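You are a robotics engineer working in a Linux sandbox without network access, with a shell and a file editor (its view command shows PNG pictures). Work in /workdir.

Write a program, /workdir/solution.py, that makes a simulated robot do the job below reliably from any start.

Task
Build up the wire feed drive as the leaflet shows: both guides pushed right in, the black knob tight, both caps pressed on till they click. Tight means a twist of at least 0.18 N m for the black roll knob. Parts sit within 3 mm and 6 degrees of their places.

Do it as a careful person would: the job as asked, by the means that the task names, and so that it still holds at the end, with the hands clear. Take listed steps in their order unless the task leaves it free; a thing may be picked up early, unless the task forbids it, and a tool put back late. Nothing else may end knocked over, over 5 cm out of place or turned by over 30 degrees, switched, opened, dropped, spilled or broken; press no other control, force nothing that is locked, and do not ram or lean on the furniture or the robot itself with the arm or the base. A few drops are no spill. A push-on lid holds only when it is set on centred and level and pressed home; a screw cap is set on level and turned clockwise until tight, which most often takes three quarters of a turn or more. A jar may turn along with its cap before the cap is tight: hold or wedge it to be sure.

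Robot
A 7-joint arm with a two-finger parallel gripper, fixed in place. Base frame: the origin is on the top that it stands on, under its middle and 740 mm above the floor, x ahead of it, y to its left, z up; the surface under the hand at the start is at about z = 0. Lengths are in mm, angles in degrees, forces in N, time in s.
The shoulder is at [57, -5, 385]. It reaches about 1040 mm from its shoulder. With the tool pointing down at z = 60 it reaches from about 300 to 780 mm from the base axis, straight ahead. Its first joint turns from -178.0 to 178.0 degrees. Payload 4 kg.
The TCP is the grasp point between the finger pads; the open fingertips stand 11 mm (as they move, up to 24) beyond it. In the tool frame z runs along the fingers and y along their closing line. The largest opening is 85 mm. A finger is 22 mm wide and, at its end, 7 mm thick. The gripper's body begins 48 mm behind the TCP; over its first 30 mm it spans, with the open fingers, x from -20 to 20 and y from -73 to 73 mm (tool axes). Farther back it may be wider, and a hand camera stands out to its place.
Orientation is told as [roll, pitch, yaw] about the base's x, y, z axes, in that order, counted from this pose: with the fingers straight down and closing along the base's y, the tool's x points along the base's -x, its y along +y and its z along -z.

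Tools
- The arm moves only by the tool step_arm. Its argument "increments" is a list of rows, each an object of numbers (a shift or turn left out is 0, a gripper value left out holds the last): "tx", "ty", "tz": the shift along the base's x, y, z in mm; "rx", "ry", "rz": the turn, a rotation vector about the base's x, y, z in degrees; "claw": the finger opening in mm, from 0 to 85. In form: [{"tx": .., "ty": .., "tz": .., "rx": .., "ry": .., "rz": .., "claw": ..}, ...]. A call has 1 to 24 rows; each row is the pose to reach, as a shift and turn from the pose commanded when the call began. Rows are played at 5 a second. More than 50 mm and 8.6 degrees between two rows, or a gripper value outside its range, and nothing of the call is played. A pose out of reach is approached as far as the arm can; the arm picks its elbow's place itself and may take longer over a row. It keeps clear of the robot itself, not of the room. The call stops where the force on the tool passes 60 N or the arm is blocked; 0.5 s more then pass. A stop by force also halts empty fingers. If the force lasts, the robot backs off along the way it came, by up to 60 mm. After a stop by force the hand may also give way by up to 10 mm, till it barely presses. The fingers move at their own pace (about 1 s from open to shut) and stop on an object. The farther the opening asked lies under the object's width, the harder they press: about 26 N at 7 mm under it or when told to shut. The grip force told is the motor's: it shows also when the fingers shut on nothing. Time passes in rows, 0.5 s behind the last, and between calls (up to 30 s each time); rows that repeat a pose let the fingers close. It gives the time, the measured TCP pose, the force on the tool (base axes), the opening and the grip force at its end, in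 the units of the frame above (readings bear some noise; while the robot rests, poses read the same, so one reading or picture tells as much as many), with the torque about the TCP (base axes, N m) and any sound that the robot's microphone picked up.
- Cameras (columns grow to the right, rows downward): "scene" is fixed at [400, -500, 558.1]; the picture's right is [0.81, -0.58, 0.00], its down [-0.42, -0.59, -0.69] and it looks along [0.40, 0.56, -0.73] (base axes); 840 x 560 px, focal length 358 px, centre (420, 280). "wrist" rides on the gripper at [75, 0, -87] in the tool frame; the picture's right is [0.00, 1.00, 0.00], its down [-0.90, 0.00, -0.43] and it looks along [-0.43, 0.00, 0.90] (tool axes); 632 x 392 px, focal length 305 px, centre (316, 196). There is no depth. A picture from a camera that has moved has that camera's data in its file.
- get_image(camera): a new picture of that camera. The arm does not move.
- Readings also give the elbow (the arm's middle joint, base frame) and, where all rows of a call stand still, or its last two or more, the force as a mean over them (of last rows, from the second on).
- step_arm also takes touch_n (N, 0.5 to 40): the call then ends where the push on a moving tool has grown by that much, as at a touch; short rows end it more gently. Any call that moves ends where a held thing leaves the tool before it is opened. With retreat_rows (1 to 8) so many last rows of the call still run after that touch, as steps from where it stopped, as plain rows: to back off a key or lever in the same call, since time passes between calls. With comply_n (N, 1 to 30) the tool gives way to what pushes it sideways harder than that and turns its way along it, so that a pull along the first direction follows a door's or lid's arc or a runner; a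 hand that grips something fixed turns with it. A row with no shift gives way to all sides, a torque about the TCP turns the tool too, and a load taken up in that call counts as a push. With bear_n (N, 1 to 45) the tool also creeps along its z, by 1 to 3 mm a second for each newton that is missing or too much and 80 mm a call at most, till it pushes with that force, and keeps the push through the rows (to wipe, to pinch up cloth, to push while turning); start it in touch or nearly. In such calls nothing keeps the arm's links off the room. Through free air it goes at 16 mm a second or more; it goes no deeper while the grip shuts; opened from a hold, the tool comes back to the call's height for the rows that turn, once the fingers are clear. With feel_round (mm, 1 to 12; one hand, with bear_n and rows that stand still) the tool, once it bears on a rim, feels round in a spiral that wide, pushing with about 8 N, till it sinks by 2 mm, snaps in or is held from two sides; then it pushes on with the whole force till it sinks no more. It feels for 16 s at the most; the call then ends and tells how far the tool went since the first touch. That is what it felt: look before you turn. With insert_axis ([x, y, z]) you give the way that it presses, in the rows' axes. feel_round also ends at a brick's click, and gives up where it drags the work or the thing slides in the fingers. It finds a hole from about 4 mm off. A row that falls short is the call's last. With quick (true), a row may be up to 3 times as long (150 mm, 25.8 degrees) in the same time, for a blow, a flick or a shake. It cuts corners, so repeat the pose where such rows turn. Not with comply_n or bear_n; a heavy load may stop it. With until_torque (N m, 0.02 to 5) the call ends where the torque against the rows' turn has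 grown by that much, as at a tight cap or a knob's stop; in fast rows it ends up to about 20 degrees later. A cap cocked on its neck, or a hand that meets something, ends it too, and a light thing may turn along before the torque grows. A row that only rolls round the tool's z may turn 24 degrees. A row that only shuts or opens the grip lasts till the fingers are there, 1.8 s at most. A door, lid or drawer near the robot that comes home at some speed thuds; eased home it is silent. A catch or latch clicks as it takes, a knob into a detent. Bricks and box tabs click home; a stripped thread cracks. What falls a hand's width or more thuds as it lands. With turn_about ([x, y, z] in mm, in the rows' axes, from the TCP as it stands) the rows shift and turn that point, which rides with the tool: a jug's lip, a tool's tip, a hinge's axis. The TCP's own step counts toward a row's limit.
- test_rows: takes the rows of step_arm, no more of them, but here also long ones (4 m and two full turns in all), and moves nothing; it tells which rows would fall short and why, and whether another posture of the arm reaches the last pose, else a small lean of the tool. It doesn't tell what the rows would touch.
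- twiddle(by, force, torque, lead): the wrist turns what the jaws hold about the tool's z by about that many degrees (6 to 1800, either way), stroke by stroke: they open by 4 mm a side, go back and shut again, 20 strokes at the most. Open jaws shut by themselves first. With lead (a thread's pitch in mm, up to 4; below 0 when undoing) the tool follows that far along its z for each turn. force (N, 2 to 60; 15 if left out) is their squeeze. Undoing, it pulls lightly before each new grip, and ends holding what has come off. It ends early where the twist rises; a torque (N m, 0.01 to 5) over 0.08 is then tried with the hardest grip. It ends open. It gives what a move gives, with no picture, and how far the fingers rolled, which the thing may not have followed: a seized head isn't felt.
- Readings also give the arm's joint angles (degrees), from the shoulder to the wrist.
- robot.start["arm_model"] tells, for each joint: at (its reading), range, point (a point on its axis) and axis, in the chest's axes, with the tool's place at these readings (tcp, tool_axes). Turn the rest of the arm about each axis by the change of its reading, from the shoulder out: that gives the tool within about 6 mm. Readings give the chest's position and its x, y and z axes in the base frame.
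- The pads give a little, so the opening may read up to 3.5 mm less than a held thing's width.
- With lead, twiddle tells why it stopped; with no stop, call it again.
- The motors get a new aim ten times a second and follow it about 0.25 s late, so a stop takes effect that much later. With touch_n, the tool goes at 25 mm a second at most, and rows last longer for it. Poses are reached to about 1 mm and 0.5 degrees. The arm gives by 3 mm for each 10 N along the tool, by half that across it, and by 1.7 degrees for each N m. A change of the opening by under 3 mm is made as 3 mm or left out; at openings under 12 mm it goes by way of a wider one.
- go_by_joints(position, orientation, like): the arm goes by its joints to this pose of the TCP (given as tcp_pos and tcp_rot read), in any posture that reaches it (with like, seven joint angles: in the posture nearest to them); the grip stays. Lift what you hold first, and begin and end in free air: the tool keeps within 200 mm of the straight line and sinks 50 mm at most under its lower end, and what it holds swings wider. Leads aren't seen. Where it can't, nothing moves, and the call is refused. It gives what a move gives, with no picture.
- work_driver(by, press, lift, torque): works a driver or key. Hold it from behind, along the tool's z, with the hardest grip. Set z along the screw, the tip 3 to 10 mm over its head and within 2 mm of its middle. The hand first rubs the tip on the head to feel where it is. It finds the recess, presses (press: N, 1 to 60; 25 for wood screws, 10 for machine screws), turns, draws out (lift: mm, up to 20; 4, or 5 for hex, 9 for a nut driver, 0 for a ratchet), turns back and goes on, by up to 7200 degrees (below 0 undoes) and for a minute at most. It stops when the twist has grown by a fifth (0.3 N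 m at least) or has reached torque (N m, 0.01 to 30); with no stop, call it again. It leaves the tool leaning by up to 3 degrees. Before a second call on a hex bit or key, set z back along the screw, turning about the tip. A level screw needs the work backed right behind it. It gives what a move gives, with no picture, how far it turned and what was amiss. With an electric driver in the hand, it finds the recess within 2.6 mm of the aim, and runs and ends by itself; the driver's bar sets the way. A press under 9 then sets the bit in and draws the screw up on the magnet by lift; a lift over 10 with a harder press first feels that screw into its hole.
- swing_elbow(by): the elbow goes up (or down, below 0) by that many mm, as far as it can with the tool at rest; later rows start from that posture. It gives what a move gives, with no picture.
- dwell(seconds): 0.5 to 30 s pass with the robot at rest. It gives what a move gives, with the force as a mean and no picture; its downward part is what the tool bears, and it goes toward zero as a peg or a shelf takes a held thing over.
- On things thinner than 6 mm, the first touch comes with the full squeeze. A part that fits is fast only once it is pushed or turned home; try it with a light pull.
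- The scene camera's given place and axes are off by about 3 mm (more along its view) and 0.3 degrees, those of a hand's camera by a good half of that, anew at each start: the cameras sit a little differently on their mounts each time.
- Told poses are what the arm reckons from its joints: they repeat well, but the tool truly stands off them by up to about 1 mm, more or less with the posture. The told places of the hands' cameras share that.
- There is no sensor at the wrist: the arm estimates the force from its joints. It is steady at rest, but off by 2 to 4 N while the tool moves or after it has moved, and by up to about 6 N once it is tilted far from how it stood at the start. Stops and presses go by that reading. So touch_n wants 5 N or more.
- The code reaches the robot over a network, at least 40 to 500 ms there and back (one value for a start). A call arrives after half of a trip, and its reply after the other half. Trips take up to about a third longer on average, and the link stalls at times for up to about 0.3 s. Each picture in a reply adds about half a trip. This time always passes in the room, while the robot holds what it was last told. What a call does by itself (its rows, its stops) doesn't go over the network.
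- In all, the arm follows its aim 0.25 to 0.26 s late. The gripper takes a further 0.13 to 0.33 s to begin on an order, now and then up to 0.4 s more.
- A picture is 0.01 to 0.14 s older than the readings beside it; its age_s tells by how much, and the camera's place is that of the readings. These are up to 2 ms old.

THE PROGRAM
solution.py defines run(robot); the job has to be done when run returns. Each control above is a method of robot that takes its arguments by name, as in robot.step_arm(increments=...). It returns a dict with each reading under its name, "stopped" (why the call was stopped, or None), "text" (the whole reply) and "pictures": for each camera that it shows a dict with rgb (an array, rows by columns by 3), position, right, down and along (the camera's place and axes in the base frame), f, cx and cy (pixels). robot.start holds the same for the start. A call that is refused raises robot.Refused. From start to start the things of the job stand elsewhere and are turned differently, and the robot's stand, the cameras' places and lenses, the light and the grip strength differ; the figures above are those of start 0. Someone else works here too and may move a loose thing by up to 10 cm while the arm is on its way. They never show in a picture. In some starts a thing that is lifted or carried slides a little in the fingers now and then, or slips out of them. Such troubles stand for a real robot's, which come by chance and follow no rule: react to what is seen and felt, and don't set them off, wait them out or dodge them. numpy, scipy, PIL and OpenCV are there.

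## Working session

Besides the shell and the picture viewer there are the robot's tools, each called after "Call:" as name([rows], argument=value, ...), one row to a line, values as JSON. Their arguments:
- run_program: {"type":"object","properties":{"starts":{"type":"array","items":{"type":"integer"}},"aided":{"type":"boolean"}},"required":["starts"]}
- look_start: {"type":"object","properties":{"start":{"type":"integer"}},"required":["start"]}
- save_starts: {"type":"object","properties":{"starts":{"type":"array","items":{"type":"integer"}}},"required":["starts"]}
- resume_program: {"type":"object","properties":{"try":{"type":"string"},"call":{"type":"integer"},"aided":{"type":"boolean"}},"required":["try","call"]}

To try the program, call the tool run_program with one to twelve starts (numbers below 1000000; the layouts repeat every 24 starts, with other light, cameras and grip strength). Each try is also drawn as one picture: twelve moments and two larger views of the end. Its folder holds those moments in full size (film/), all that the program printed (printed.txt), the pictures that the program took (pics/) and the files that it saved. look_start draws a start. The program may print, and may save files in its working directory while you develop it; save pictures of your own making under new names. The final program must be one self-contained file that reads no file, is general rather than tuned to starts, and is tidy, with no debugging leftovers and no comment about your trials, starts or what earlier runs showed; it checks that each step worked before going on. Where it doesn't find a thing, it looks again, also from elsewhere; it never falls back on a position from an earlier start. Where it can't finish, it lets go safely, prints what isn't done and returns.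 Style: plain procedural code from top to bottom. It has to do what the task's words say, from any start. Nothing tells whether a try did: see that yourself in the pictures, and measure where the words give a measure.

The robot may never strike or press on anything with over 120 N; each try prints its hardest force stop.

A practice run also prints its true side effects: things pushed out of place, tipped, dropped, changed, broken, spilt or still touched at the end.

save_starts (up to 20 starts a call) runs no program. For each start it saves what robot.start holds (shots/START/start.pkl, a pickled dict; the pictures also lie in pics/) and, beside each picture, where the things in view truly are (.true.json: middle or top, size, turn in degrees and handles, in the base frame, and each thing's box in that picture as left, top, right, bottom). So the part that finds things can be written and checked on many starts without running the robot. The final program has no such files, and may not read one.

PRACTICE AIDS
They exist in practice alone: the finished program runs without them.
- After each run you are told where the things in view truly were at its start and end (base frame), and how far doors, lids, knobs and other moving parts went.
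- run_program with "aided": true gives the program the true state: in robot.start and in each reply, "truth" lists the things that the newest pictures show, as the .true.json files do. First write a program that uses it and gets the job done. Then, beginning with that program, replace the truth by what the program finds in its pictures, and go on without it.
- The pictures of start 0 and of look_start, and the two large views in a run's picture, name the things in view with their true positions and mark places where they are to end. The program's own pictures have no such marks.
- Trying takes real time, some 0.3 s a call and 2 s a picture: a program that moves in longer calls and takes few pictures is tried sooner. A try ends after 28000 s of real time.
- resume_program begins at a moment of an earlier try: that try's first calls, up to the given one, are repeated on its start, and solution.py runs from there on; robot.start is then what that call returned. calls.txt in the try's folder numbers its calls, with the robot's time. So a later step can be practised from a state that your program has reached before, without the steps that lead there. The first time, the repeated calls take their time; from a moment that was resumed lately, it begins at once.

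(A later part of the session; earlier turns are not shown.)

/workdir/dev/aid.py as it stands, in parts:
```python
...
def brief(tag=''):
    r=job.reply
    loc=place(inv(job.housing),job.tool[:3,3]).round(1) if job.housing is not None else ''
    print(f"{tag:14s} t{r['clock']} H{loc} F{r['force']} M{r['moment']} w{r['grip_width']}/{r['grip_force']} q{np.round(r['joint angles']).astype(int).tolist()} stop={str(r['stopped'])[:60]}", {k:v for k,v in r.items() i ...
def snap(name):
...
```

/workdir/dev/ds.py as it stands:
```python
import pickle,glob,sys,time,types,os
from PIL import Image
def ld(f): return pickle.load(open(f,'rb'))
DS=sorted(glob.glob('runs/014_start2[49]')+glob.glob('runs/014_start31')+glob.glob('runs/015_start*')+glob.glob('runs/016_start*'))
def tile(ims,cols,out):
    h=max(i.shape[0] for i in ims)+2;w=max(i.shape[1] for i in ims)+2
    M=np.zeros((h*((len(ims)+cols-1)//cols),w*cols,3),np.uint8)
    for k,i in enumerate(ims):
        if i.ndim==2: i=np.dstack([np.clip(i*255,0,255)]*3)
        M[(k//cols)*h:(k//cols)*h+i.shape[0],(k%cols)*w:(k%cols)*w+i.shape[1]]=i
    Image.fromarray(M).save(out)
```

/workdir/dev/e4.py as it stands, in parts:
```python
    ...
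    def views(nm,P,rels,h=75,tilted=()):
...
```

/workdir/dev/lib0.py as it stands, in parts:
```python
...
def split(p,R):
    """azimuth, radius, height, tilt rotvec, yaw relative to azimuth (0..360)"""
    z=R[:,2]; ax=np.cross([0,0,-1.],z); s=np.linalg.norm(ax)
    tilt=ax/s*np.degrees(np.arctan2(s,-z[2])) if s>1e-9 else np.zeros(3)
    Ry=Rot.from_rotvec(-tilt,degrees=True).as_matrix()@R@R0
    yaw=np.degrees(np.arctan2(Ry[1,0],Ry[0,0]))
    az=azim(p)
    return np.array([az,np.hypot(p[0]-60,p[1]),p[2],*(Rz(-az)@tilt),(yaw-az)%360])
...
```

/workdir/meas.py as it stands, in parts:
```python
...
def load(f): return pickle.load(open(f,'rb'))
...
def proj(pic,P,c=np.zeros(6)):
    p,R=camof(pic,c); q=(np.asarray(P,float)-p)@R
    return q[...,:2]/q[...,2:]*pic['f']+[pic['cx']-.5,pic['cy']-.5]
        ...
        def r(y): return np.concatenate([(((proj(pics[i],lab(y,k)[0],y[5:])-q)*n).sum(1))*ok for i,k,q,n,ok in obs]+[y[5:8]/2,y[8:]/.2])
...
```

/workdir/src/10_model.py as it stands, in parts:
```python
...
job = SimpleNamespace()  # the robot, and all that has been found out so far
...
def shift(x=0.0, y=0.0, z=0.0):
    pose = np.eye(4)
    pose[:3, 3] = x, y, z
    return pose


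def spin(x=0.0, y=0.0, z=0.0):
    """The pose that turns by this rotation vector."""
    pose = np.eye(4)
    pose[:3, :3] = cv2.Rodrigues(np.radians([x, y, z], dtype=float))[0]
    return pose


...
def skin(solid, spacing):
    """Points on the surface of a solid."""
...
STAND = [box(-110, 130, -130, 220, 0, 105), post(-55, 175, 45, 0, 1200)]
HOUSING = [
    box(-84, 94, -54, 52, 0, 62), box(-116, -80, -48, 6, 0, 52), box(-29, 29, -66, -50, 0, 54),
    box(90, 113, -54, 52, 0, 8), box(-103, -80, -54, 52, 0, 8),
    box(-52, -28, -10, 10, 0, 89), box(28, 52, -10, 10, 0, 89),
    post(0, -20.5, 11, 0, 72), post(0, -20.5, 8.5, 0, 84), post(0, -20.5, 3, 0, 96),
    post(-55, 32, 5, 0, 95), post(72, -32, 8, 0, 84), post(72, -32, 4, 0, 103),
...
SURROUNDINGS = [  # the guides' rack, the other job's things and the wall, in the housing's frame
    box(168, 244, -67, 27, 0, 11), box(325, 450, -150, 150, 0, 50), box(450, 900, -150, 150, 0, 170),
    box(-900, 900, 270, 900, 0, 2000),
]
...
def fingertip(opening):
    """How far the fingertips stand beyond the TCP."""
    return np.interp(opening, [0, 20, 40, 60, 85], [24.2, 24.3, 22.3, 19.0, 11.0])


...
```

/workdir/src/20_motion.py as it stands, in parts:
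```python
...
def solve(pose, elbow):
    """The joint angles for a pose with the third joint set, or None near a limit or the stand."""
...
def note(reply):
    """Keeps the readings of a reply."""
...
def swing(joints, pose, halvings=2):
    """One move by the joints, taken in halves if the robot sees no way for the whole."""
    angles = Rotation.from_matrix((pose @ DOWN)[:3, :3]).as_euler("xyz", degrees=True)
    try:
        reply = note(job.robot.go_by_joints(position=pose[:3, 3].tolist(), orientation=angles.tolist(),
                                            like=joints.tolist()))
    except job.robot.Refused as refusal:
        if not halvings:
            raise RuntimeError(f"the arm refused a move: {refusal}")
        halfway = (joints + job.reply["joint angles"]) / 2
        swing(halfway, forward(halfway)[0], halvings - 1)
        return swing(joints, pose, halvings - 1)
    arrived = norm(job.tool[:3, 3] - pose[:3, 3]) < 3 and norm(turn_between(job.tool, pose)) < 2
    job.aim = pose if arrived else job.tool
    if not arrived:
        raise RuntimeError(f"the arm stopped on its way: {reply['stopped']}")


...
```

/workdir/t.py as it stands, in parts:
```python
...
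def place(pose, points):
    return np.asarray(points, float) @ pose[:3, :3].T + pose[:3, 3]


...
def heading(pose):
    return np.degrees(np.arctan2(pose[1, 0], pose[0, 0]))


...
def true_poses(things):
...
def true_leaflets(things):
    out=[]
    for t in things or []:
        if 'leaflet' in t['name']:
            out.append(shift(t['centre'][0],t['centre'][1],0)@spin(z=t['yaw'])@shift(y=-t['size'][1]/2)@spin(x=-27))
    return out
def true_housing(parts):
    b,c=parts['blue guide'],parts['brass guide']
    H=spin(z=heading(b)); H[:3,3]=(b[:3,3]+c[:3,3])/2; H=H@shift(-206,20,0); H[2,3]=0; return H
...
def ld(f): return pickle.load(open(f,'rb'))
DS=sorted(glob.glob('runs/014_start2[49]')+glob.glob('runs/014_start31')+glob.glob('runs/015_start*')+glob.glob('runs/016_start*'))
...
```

View /workdir/v/a.png

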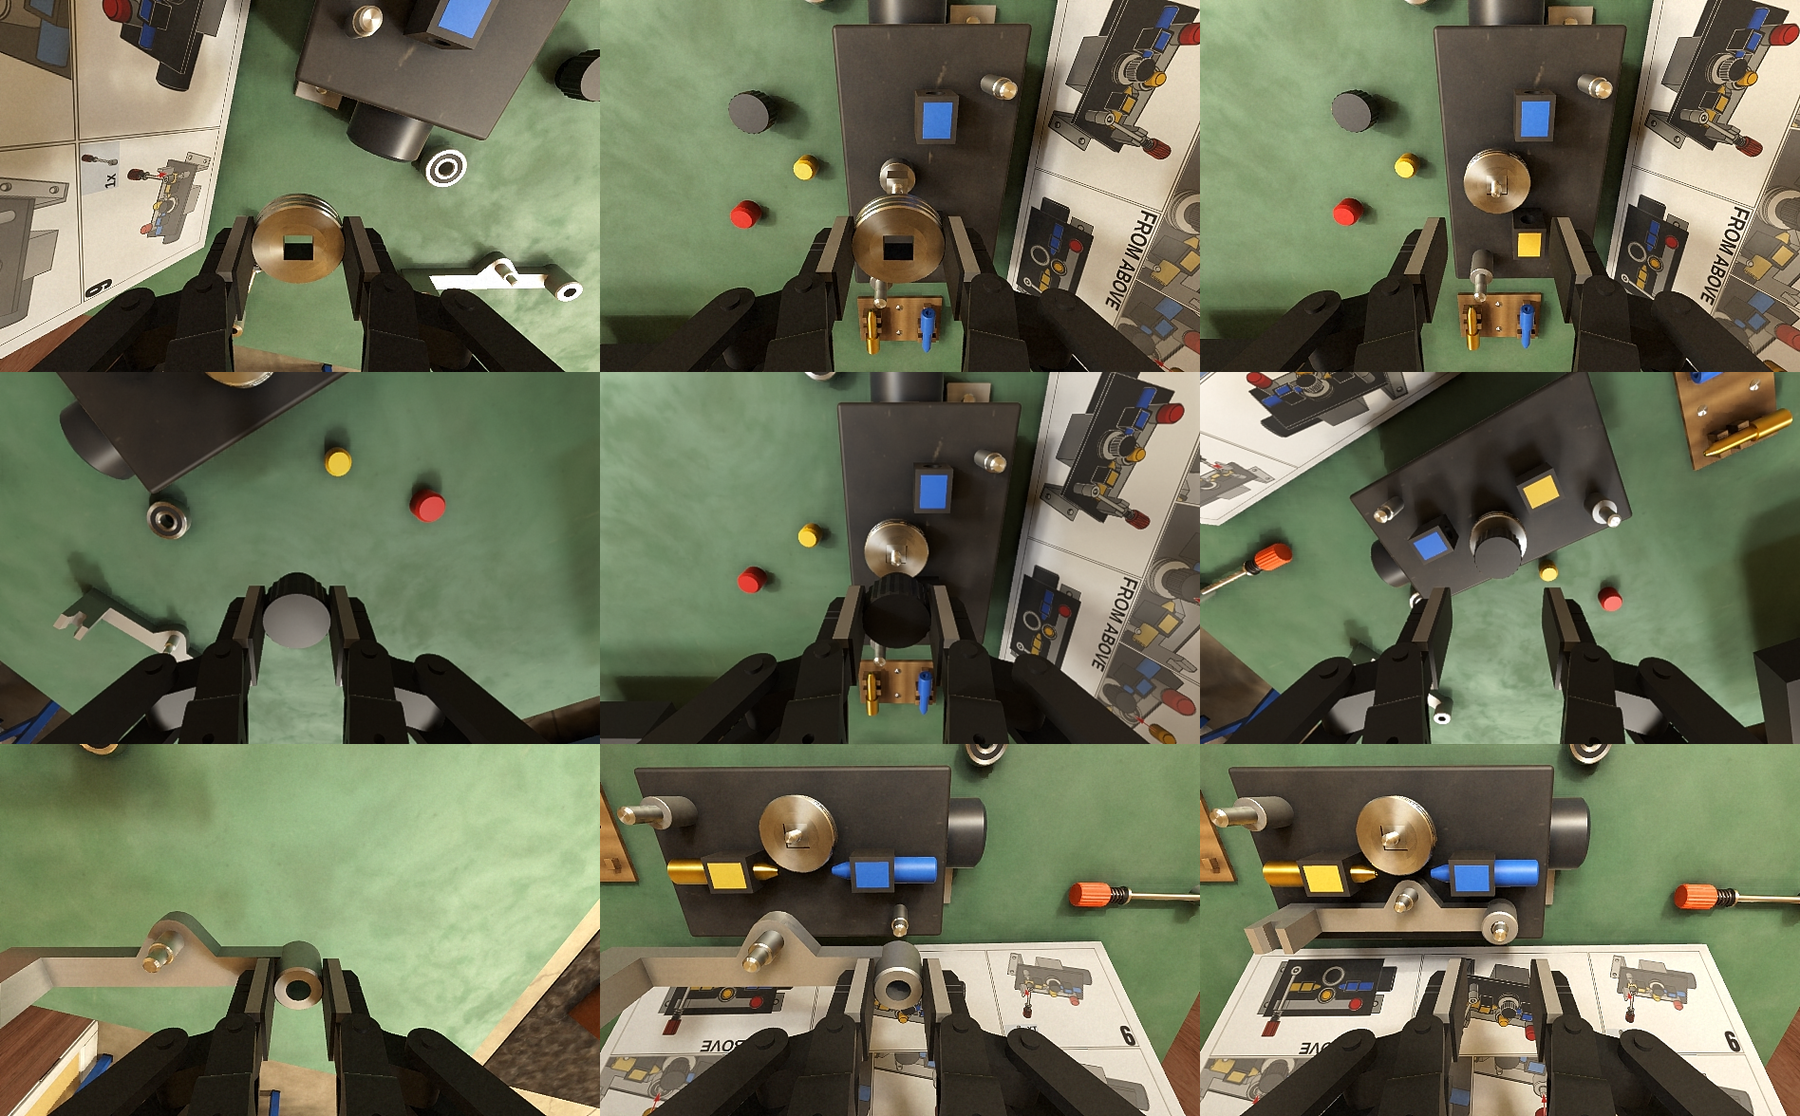

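View /workdir/v/b.png

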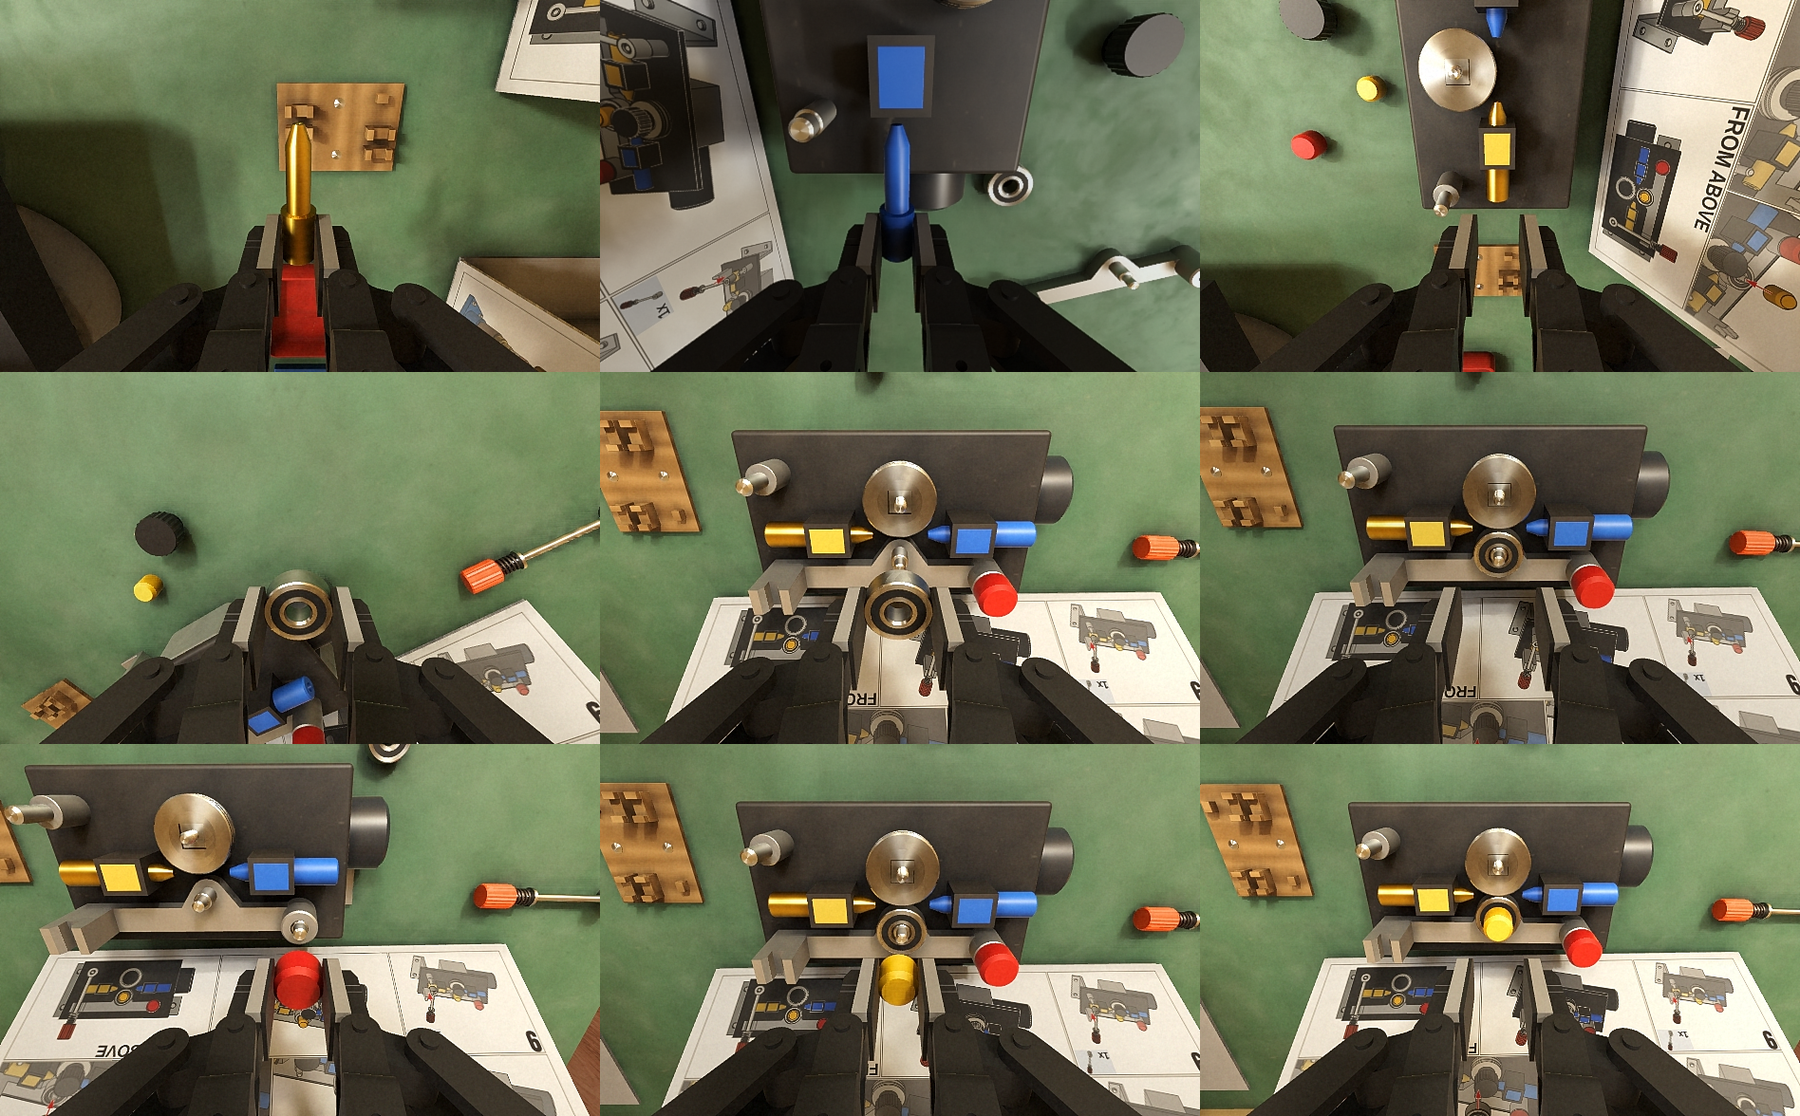

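```bash
cd /workdir && cat > dev/t2.py <<'EOF'
import meas, json
import matplotlib; matplotlib.use('Agg')
EOF
python -c "import matplotlib" 2>&1; cat > dev/t2.py <<'EOF'
import meas, json
spots={'roll':('drive roll',[(14,0,12),(0,14,12),(-14,0,12),(0,-14,12)]),'roller':('pressure roller',[(10,0,12),(0,13.5,12),(-10,0,12)]),'knob':('black knob',[(0,0,24),(6,0,24),(0,6,12)]),
'red':('red cap',[(0,0,16),(0,0,8)]),'yellow':('yellow cap',[(0,0,16),(0,0,8)]),'orange':('tensioner',[(103,0,10),(100,4,10),(106,-4,10)]),'arm':('pressure arm',[(30,0,10),(90,0,10)]),
'blue':('blue guide',[(-12,0,0),(-16,3,0),(-8,-3,0)]),'brass':('brass guide',[(-12,0,0),(-16,3,0),(-8,-3,0)]),'rack':('blue guide',[(5,-30,-12),(25,-30,-12)]),
'mat':('drive roll',[(45,0,0),(0,45,0),(-45,0,0),(0,-45,0)]),'mat2':('yellow cap',[(30,0,0),(0,30,0),(-30,0,0),(0,-30,0)]),'bl':('H',[(-40,0,89)]),'yl':('H',[(40,0,89)]),'plate':('H',[(-60,-35,62),(70,35,62),(0,40,62)])}
acc={k:[] for k in spots}; refs=[]
for d in DS:
    for f in sorted(glob.glob(d+'/*.pkl')):
        s=ld(f); P=true_poses(s['truth']); 
        if s['housing'] is not None: P['H']=s['housing']
        L=np.log(cv2.GaussianBlur(s['pic']['rgb'].astype(np.float32),(0,0),.8)+10)
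        a=L[...,0]-L[...,1]; b=L[...,2]-L[...,1]
        g=(a<-.05)&(b<-.1); ref=np.array([np.median(a[g]),np.median(b[g]),np.median(L[...,1][g])]); refs.append(ref)
        for k,(n,pts) in spots.items():
            if n not in P: continue
            for u,v in meas.proj(s['pic'],place(P[n],pts)):
                if 3<u<628 and 3<v<215: acc[k].append([a[int(v+.5),int(u+.5)],b[int(v+.5),int(u+.5)],L[int(v+.5),int(u+.5),1],*ref])
    print(d,np.percentile(refs,[0,50,100],axis=0).T.round(2).tolist()); refs=[]
img=np.zeros((900,1200,3),np.uint8)
cols={'roll':(255,200,150),'roller':(150,150,255),'knob':(120,120,120),'red':(255,0,0),'yellow':(255,255,0),'orange':(255,120,0),'arm':(255,255,255),'blue':(0,80,255),'brass':(170,140,0),'rack':(120,60,20),'mat':(0,255,0),'mat2':(0,255,0),'bl':(0,200,255),'yl':(200,255,120),'plate':(255,0,255)}
for k,v in acc.items():
    v=np.array(v); r=v[:,:3]-v[:,3:]
    print(f'{k:7s}',len(v),'a',np.percentile(r[:,0],[3,15,50,85,97]).round(2),'b',np.percentile(r[:,1],[3,15,50,85,97]).round(2),'L',np.percentile(r[:,2],[3,50,97]).round(2))
    for x,y in r[:,:2]: cv2.circle(img,(int(300+x*350),int(300-y*250)),2,cols[k],-1)
for t in np.arange(-2,3,.5):
    cv2.line(img,(int(300+t*350),0),(int(300+t*350),900),(60,60,60)); cv2.line(img,(0,int(300-t*250)),(1200,int(300-t*250)),(60,60,60))
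Image.fromarray(img).save('v/a.png')
for i in range(24):
    th={t['name']:t for f in ('scene','wrist') for t in json.load(open(f'shots/{i}/pics/000_{f}.true.json'))['things']}
    H=true_housing(true_poses(th.values()))
    print(i,[ (inv(H)@l)[:2,3].round().tolist()+[round(heading(inv(H)@l))] for l in true_leaflets(th.values())],end=' | ')
EOF
cat src/10_model.py src/20_motion.py src/40_plan.py dev/aid.py dev/ds.py dev/t2.py > t.py && python t.py
```

```text
Traceback (most recent call last):
  File "<string>", line 1, in <module>
    import matplotlib
ModuleNotFoundError: No module named 'matplotlib'
runs/014_start24 [[-0.18, -0.15, -0.13], [-0.35, -0.32, -0.29], [4.83, 5.04, 5.12]]
runs/014_start29 [[-0.12, -0.1, -0.07], [-0.38, -0.35, -0.31], [4.76, 4.96, 5.07]]
runs/014_start31 [[-0.2, -0.18, -0.14], [-0.38, -0.33, -0.3], [4.81, 5.11, 5.24]]
runs/015_start25 [[-0.24, -0.22, -0.2], [-0.3, -0.29, -0.25], [4.43, 4.6, 4.74]]
runs/015_start26 [[-0.2, -0.18, -0.15], [-0.36, -0.33, -0.27], [4.83, 5.03, 5.14]]
runs/015_start27 [[-0.21, -0.18, -0.15], [-0.35, -0.33, -0.29], [4.81, 4.97, 5.08]]
runs/015_start30 [[-0.16, -0.14, -0.11], [-0.36, -0.34, -0.29], [4.78, 4.94, 5.09]]
runs/015_start32 [[-0.21, -0.18, -0.15], [-0.32, -0.29, -0.24], [4.69, 4.93, 5.05]]
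runs/015_start34 [[-0.19, -0.17, -0.14], [-0.36, -0.34, -0.3], [4.73, 4.93, 5.06]]
runs/015_start37 [[-0.18, -0.16, -0.13], [-0.3, -0.26, -0.21], [4.68, 4.89, 5.09]]
runs/015_start38 [[-0.17, -0.14, -0.12], [-0.35, -0.33, -0.29], [4.54, 4.76, 4.94]]
roll    198 a [0.14 0.26 0.41 0.47 0.51] b [-0.26 -0.22 -0.09  0.15  0.29] L [-0.55 -0.1   0.57]
roller  178 a [0.09 0.21 0.31 0.4  0.44] b [-0.16 -0.03  0.09  0.19  0.27] L [-1.32 -0.5   0.47]
knob    169 a [0.19 0.21 0.28 0.32 0.35] b [0.08 0.12 0.17 0.21 0.24] L [-1.27 -0.9  -0.01]
red     141 a [0.28 0.68 1.42 1.62 1.7 ] b [-0.21 -0.08  0.03  0.18  0.22] L [-1.57 -0.78  0.14]
yellow  107 a [0.19 0.25 0.33 0.38 0.45] b [-1.8  -1.16 -0.9  -0.57 -0.33] L [0.11 0.43 0.6 ]
orange  105 a [0.6  0.72 0.89 1.21 1.37] b [-0.88 -0.75 -0.27 -0.07  0.02] L [-0.98 -0.23  0.13]
arm     63 a [0.16 0.19 0.26 0.3  0.32] b [0.09 0.13 0.16 0.23 0.28] L [-0.05  0.18  0.59]
blue    222 a [-0.46 -0.42 -0.34 -0.21 -0.02] b [0.62 0.74 0.84 0.88 0.93] L [-0.84 -0.09  0.3 ]
brass   177 a [0.19 0.28 0.56 0.63 0.66] b [-1.49 -1.34 -1.02 -0.29  0.08] L [-0.46 -0.15  0.68]
rack    135 a [0.22 0.36 0.45 0.5  0.55] b [-0.29 -0.23 -0.17  0.04  0.22] L [-0.34 -0.05  0.54]
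mat     208 a [-0.05 -0.03  0.    0.13  0.3 ] b [-0.12 -0.05  0.    0.06  0.2 ] L [-1.11 -0.03  0.14]
mat2    219 a [-0.05 -0.03 -0.01  0.02  0.05] b [-0.06 -0.03 -0.01  0.03  0.08] L [-0.24 -0.    0.19]
bl      66 a [-0.41 -0.39 -0.36 -0.23 -0.12] b [0.68 0.73 0.8  0.87 0.92] L [-0.71 -0.13  0.01]
yl      53 a [0.23 0.29 0.33 0.39 0.44] b [-0.89 -0.82 -0.72 -0.6  -0.5 ] L [0.22 0.36 0.51]
plate   147 a [0.23 0.24 0.27 0.32 0.34] b [0.1  0.13 0.17 0.2  0.22] L [-1.12 -0.77 -0.38]
0 [] | 1 [[-91.0, 98.0, -1]] | 2 [[-44.0, 86.0, -3]] | 3 [[34.0, 129.0, 0]] | 4 [] | 5 [[-76.0, 127.0, -1]] | 6 [[541.0, 102.0, 0], [-68.0, 95.0, -3]] | 7 [] | 8 [] | 9 [] | 10 [[1.0, 132.0, 0]] | 11 [] | 12 [[541.0, 102.0, 0], [-34.0, 115.0, -2]] | 13 [[-124.0, 96.0, -1]] | 14 [[1.0, 133.0, 0]] | 15 [[1.0, 132.0, 0]] | 16 [] | 17 [] | 18 [[-62.0, 71.0, 8]] | 19 [] | 20 [[34.0, 122.0, 0]] | 21 [[541.0, 102.0, 0], [40.0, 73.0, 4]] | 22 [[1.0, 132.0, 0]] | 23 [[541.0, 102.0, 0], [-20.0, 106.0, -3]] | 
```

View /workdir/v/a.png

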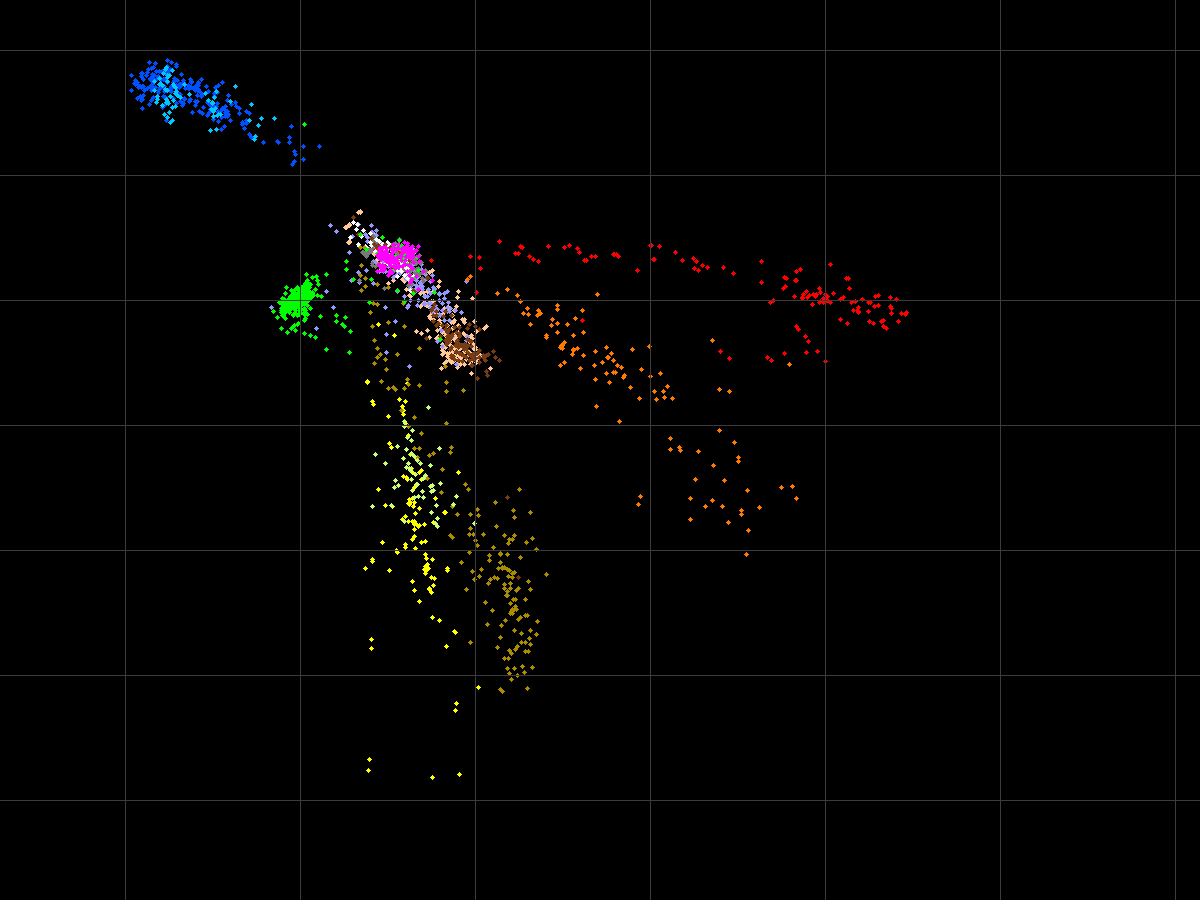

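```bash
cd /workdir && cat > src/30_vision.py <<'EOF'
# ---------------------------------------------------------------- how the things look

def lathe(*profile, x=0.0, y=0.0):
    """Points of a body that is round about an upright axis; the profile lists radius and height."""
    turn = np.radians(np.arange(0, 360, 7.5))
    return np.vstack([np.c_[x + r * np.cos(turn), y + r * np.sin(turn), z + 0 * turn] for r, z in profile])


def rod(*profile, z=0.0):
    """The same about a level axis along x."""
    return lathe(*profile)[:, [2, 0, 1]] + [0, 0, z]


def slab(xs, ys, zs):
    return np.array(list(product(xs, ys, zs)), float)


def cap_look(colour, radius):
    return [(colour, lathe((radius, 0), (radius, 13), (radius - 2, 16))), (RIM, lathe((radius - 2, 16)))]


def guide_look(colour):
    return [(colour, rod((7.5, -24), (7.5, 0))), (colour, rod((5, 0), (5, 28), (2.5, 36)))]


# Each colour is a stretch in the plane of log(red / green) and log(blue / green), counted from the mat's.
COLOURS = {
    "mat": ((-0.04, 0.04), (0.1, -0.14)), "plain": ((0.14, 0.32), (0.5, -0.2)),
    "blue": ((-0.1, 0.6), (-0.45, 0.9)), "red": ((0.65, 0.2), (1.7, -0.05)),
    "orange": ((0.7, -0.1), (1.3, -0.85)), "yellow": ((0.28, -0.42), (0.55, -1.4)),
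}
# A look is a list of convex shapes: bodies, each with its colour, and the rims that show on them.
RIM = None
LABELS = [("blue", slab((-49, -31), (-7, 7), [89])), ("yellow", slab((31, 49), (-7, 7), [89]))]
LOOKS = {
    "drive roll": [("plain", lathe((20, 0), (20, 12))), (RIM, lathe((20, 12))),
                   (RIM, slab((-6.2, 6.2), (-6.2, 6.2), [12]))],
    "black knob": [("plain", lathe((14.7, 8), (14.7, 23))), (RIM, lathe((14.3, 24)))],
    "blue guide": guide_look("blue"),
    "brass guide": guide_look("yellow"),
    "pressure arm": [("plain", lathe((11, 0), (11, 24))), ("plain", slab((0, 138), (-8, 8), (0, 10))),
                     ("plain", np.r_[lathe((9, 0), (9, 10), x=55, y=-16.5), slab((35, 75), [-8], (0, 10))]),
                     ("plain", slab((116, 138), (-8, 8), (0, 39))),
                     (RIM, lathe((11, 24))), (RIM, lathe((5.2, 24)))],
    "red cap": cap_look("red", 11),
    "pressure roller": [("plain", lathe((15, 0), (15, 12))),
                        *[(RIM, lathe((radius, 12))) for radius in (5.2, 8, 12, 15)]],
    "yellow cap": cap_look("yellow", 9),
    "tensioner": [("plain", lathe((9, 0), (9, 20))), ("plain", rod((3, 8), (3, 74), z=10)),
                  ("plain", rod((7, 74), (7, 91), z=10)), ("orange", rod((10, 91), (10, 116), z=10)),
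                  (RIM, lathe((9, 20))), (RIM, lathe((4.2, 20)))],
}


# ---------------------------------------------------------------- pictures

def project(view, points):
    """The pixels at which a view shows these points."""
    rays = place(inv(view.mount @ job.correction), points)
    return rays[..., :2] / np.maximum(rays[..., 2:], 1) * view.focus + view.middle


def sample(image, pixels):
    """An image's values at a grid of pixels; zero outside it."""
    return cv2.remap(image, pixels.astype(np.float32), None, cv2.INTER_LINEAR)


def cover(view, shapes):
    """Which pixels of a view these convex shapes take up."""
    mask = np.zeros(view.hand.shape, np.uint8)
    for points in shapes:
        points = points[place(inv(view.mount), points)[:, 2] > 8]
        if len(points):
            cv2.fillConvexPoly(mask, cv2.convexHull(np.rint(project(view, points) * 8).astype(np.int32)), 1, shift=3)
    return mask > 0


def camera_pose(picture):
    pose = shift(*picture["position"])
    pose[:3, :3] = Rotation.from_matrix(np.transpose([picture[axis] for axis in ("right", "down", "along")])).as_matrix()
    return pose


def study(picture, tool, opening):
    """A view: a wrist picture with its colours, its edges and what the hand hides in it."""
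    rgb = picture["rgb"].astype(np.float32)
    view = SimpleNamespace(mount=camera_pose(picture), focus=picture["f"], hand=np.zeros(rgb.shape[:2], bool),
                           middle=np.array([picture["cx"], picture["cy"]]) - 0.5)
    half, tip = opening / 2, fingertip(opening)
    hand = [slab((-20, 20), (-75, 75), (-90, -48))]
    for side in (1, -1):
        hand.append(slab((-11.5, 11.5), (side * (half + 0.5), side * (half + 8)), (tip - 38, tip + 0.5)))
        hand.append(slab((-9, 9), (side * (half + 4), side * (half + 15)), (tip - 46, tip - 4)))
        hand.append(np.r_[slab((-20, 20), (side * half, side * (half + 31)), (tip - 70, tip - 36)),
                          slab((-12, 12), [side * 75], (-75, -45))])
    view.hand = cover(view, [place(tool, points) for points in hand])

    tone = np.log(cv2.GaussianBlur(rgb, (0, 0), 0.8) + 10)
    hue = tone[..., [0, 2]] - tone[..., [1]]
    green = (hue[..., 0] < 0) & (hue[..., 1] < -0.12) & ~view.hand
    if green.mean() > 0.1:
        job.mat = np.median(hue[green], axis=0)
    gaps = []
    for start, end in np.array(list(COLOURS.values())):
        offset, way = hue - job.mat - start, end - start
        gaps.append(norm(offset - np.clip(offset @ way / (way @ way), 0, 1)[..., None] * way, axis=2))
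    view.colours = {name: np.argmin(gaps, axis=0) == index for index, name in enumerate(COLOURS)}

    tone = np.log(cv2.GaussianBlur(rgb, (0, 0), 0.7) + 30)
    down, across = np.gradient(tone, axis=(0, 1))
    view.slopes = np.dstack([(across * across).mean(2), 2 * (across * down).mean(2), (down * down).mean(2)])
    return view


def look():
    """Takes a picture with the wrist camera."""
    picture = note(job.robot.get_image(camera="wrist"))["pictures"]["wrist"]
    return study(picture, job.tool, job.opening)


def fixtures(view):
    """Which pixels of a view the hand and the fixed things take up."""
    things = [(np.eye(4), STAND)]
    if job.housing is not None:
        things += [(job.housing, HOUSING + SURROUNDINGS[:1])]
    return view.hand | cover(view, [place(pose, skin(solid, 15)) for pose, solids in things for solid in solids])


# ---------------------------------------------------------------- fitting a look to pictures

def outline(view, shapes, pose):
    """Points on the edges that a look shows in a view, and the way across the edge at each."""
    hulls = []
    for colour, points in shapes:
        pixels = project(view, place(pose, points))
        order = cv2.convexHull(pixels.astype(np.float32), returnPoints=False)[:, 0]
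        order = np.r_[order, order[0]]
        sides = np.diff(pixels[order], axis=0)
        lengths = np.maximum(norm(sides, axis=1), 1e-6)
        hulls.append((colour, points[order], pixels[order], sides[:, ::-1] * [1, -1] / lengths[:, None], lengths))
    found = []
    for colour, points, _, normals, lengths in hulls:
        marks = np.r_[0, np.cumsum(lengths)]
        at = np.linspace(0, marks[-1], max(12, int(marks[-1] / 2.5)), endpoint=False) + 0.1
        spots = np.transpose([np.interp(at, marks, axis) for axis in points.T])
        across = normals[np.minimum(np.searchsorted(marks, at), len(normals)) - 1]
        beside = project(view, place(pose, spots)) + 1.5 * across
        free = np.ones(len(at), bool)
        for other, _, corners, outward, _ in hulls:
            if colour is not RIM and other is not RIM:
                free &= ((beside[:, None] - corners[:-1]) * outward).sum(2).max(1) > 0
        found.append(np.c_[spots, across][free])
    return np.split(np.vstack(found), [3], axis=1)


def steepness(view, pixels, across):
    """How fast the picture changes at these pixels, each row of them in its own direction."""
    weights = np.c_[across[:, 0] ** 2, across[:, 0] * across[:, 1], across[:, 1] ** 2]
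    return np.sqrt(np.maximum(np.einsum("ijk,ik->ij", sample(view.slopes, pixels), weights), 0))


def support(steep):
    return steep ** 2 / (steep ** 2 + 0.05 ** 2)


def shown(hidden, pixels):
    return sample((~hidden).astype(np.float32), pixels[None])[0] > 0.99


def nearest_edges(view, pixels, across):
    """How far across the nearest clear edge is from each pixel, and how clear it is."""
    steps = np.linspace(-3, 3, 25)
    steep = steepness(view, pixels[:, None] + steps[:, None] * across[:, None], across)
    peaks = (steep[:, 1:-1] >= steep[:, :-2]) & (steep[:, 1:-1] > steep[:, 2:])
    best = 1 + np.argmax(peaks * steep[:, 1:-1] * np.exp(-steps[1:-1] ** 2 / 5), axis=1)
    near = np.abs(steps - steps[best, None]) < 1.1
    top = steep[np.arange(len(best)), best]
    mass = near * np.maximum(steep - 0.7 * top[:, None], 0) + 1e-9 * near
    return (mass * steps).sum(1) / mass.sum(1), support(top) * peaks.any(1)


def fit(views, shapes, pose, leeway, frame=None, on_table=False):
    """Shifts and turns a pose, within the leeway along and about the frame's axes, to suit the views.

    Tells the pose, the share of its edges that are in sight, and how well edges and colours agree.
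    """
    if frame is None:
        frame = shift(*place(pose, np.vstack([points for _, points in shapes]).mean(0))) @ spin(z=heading(pose))
    axes = np.diag(np.array(leeway, float))[np.nonzero(leeway)]
    masks = [fixtures(view) if on_table else view.hand for view in views]

    def moved(amounts):
        change = amounts @ axes
        return frame @ shift(*change[:3]) @ spin(*change[3:]) @ inv(frame) @ pose

    def edges(amounts):
        for view, hidden in zip(views, masks):
            spots, across = outline(view, shapes, moved(amounts))
            pixels = project(view, place(moved(amounts), spots))
            rates = [(project(view, place(moved(amounts + step), spots)) - pixels) * 10 for step in np.eye(len(axes)) / 10]
            yield view, pixels, across, np.stack(rates, axis=2), shown(hidden, pixels)

    amounts = np.zeros(len(axes))
    draws = np.random.default_rng(0).uniform(-1, 1, (3000, len(axes)))
    for width in (1, 0.25):
        total = 0
        for view, pixels, across, rates, seen in edges(amounts):
            if seen.any():
                tried = pixels[seen, None] + np.einsum("ijk,lk->ilj", rates[seen], draws * width)
                total = total + support(steepness(view, tried, across[seen]) / 1.5).sum(0)
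        amounts = amounts + width * draws[np.argmax(total * (1 - 0.04 * (draws ** 2).sum(1) * width))]
    for slack in (1.5, 0.8, 0.5, 0.5):
        rows = [(*nearest_edges(view, pixels, across), np.einsum("ijk,ij->ik", rates, across), seen)
                for view, pixels, across, rates, seen in edges(amounts)]
        gap, clear, rate, seen = (np.concatenate(column) for column in zip(*rows))
        weight = seen * clear / (1 + (gap / slack) ** 2)
        amounts = amounts + np.linalg.solve(rate.T * weight @ rate + 10 * np.eye(len(axes)),
                                            rate.T * weight @ gap - 10 * amounts)
    right = count = 1e-9
    for view, hidden in zip(views, masks):
        for colour, points in shapes:
            if colour is not RIM:
                inside = cover(view, [place(moved(amounts), points)]) & ~hidden
                right, count = right + view.colours[colour][inside].sum(), count + inside.sum()
    return SimpleNamespace(pose=moved(amounts), seen=seen.mean(), colour=right / max(count, 1),
                           edges=(seen * clear * np.exp(-gap ** 4 / 2)).sum() / max(seen.sum(), 1))


def candidates(view, shapes, rest, turns, area, hidden):
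    """The likeliest places for a look, by its colours with the mat around them, as (score, pose).

    The area is a frame with ranges in x and y; rest is how the thing lies when not shifted or turned.
    """
    frame, xs, ys = area
    cell = 2.0
    bodies = [(colour, place(rest, points)) for colour, points in shapes if colour is not RIM]
    height = min(points[:, 2].mean() for _, points in bodies)
    grid = np.stack(np.meshgrid(np.arange(*xs, cell), np.arange(*ys, cell), [height]), axis=-1)[:, :, 0]
    pixels = project(view, place(frame, grid))
    seen = sample((~hidden).astype(np.float32), pixels)
    maps = {colour: sample((view.colours[colour] & ~hidden).astype(np.float32), pixels)
            for colour in {"mat", *(colour for colour, _ in bodies)}}
    reach = int(max(norm(points[:, :2], axis=1).max() for _, points in bodies) / cell) + 6
    best, best_turn = np.zeros(seen.shape), np.zeros(seen.shape)
    for turn in turns:
        patches = {colour: np.zeros((2 * reach + 1,) * 2, np.uint8) for colour in maps}
        for colour, points in bodies:
            corners = np.rint((place(spin(z=turn), points)[:, :2] / cell + reach) * 8).astype(np.int32)
            cv2.fillConvexPoly(patches[colour], cv2.convexHull(corners), 1, shift=3)
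        outside = cv2.distanceTransform((sum(patches.values()) == 0).astype(np.uint8), cv2.DIST_L2, 5)
        patches["mat"] = (outside > 0.9) & (outside < 3.6)
        score = 1
        for colour, patch in patches.items():
            kernel = (patch / patch.sum()).astype(np.float32)
            share, known = (cv2.filter2D(image, -1, kernel, borderType=cv2.BORDER_CONSTANT)
                            for image in (maps[colour], seen))
            score = score * share / np.maximum(0.1 + 0.9 * known, 0.35 if colour == "mat" else 0.7)
        best_turn[score > best] = turn
        best = np.maximum(best, score)
    found = []
    while len(found) < 4 and best.max() > 0.2:
        row, column = np.unravel_index(np.argmax(best), best.shape)
        found.append((best.max(), frame @ shift(*grid[row, column, :2]) @ spin(z=best_turn[row, column]) @ rest))
        cv2.circle(best, (int(column), int(row)), max(8, reach // 3), 0, -1)
    return found


def calibrate(views):
    """Finds the housing's pose and the camera's true place on the hand from views of the labels."""
    centres = np.array([points.mean(0) for _, points in LABELS])
    fits = [fit([view], LABELS, job.housing, (5, 5, 4, 0, 0, 3)) for view in views]
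    sights = [(view, project(view, place(found.pose, centres))) for view, found in zip(views, fits)
              if found.seen > 0.8 and found.edges > 0.7]
    if len(sights) < 3:
        return False
    rough = job.housing

    def misses(amounts):
        job.correction = shift(*amounts[:3]) @ spin(*amounts[3:6])
        job.housing = rough @ shift(*amounts[6:8]) @ spin(z=amounts[8])
        gaps = [project(view, place(job.housing, centres)) - pixels for view, pixels in sights]
        return np.r_[np.ravel(gaps) / 0.25, amounts[:3] / 1.5, amounts[3:6] / 0.17]

    return np.abs(misses(least_squares(misses, np.zeros(9)).x)).max() < 6
EOF
cat > dev/t3.py <<'EOF'
def view_of(s):
    v=study(s['pic'],s['tool'],s['opening']); v.rgb=s['pic']['rgb']; return v
job.correction=np.eye(4); job.mat=np.array([-.17,-.32]); job.housing=None
ims=[]
for f in ['runs/015_start25/survey0.pkl','runs/015_start25/hover0.pkl','runs/015_start38/hover5.pkl','runs/013_start28/guideb_lift.pkl','runs/015_start34/hover8.pkl','runs/015_start37/survey3.pkl']:
    s=ld(f); job.housing=s['housing']; t=time.time(); v=view_of(s); m=fixtures(v); print(time.time()-t)
    im=v.rgb.copy(); e=m^(cv2.erode(m.astype(np.uint8),np.ones((3,3)))>0); im[e]=(255,0,255)
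    pal=dict(mat=(0,120,0),plain=(200,200,200),blue=(0,0,255),red=(255,0,0),orange=(255,128,0),yellow=(255,255,0))
    c=sum(v.colours[k][...,None]*np.array(pal[k]) for k in pal).astype(np.uint8)
    ims+=[im,c]
tile(ims[:6],2,'v/a.png'); tile(ims[6:],2,'v/b.png')
EOF
cat > mk.sh <<'EOF'
#!/bin/bash
# usage: mk.sh devfile...  -> runs offline
cat src/10_model.py src/20_motion.py src/30_vision.py src/40_plan.py dev/aid.py dev/ds.py "$@" > t_$$.py && OMP_NUM_THREADS=1 OPENBLAS_NUM_THREADS=1 python t_$$.py; rm t_$$.py
EOF
chmod +x mk.sh; ./mk.sh dev/t3.py
```

```text
0.2059793472290039
0.1450209617614746
0.14559006690979004
0.14210748672485352
0.1367781162261963
0.13129639625549316
```

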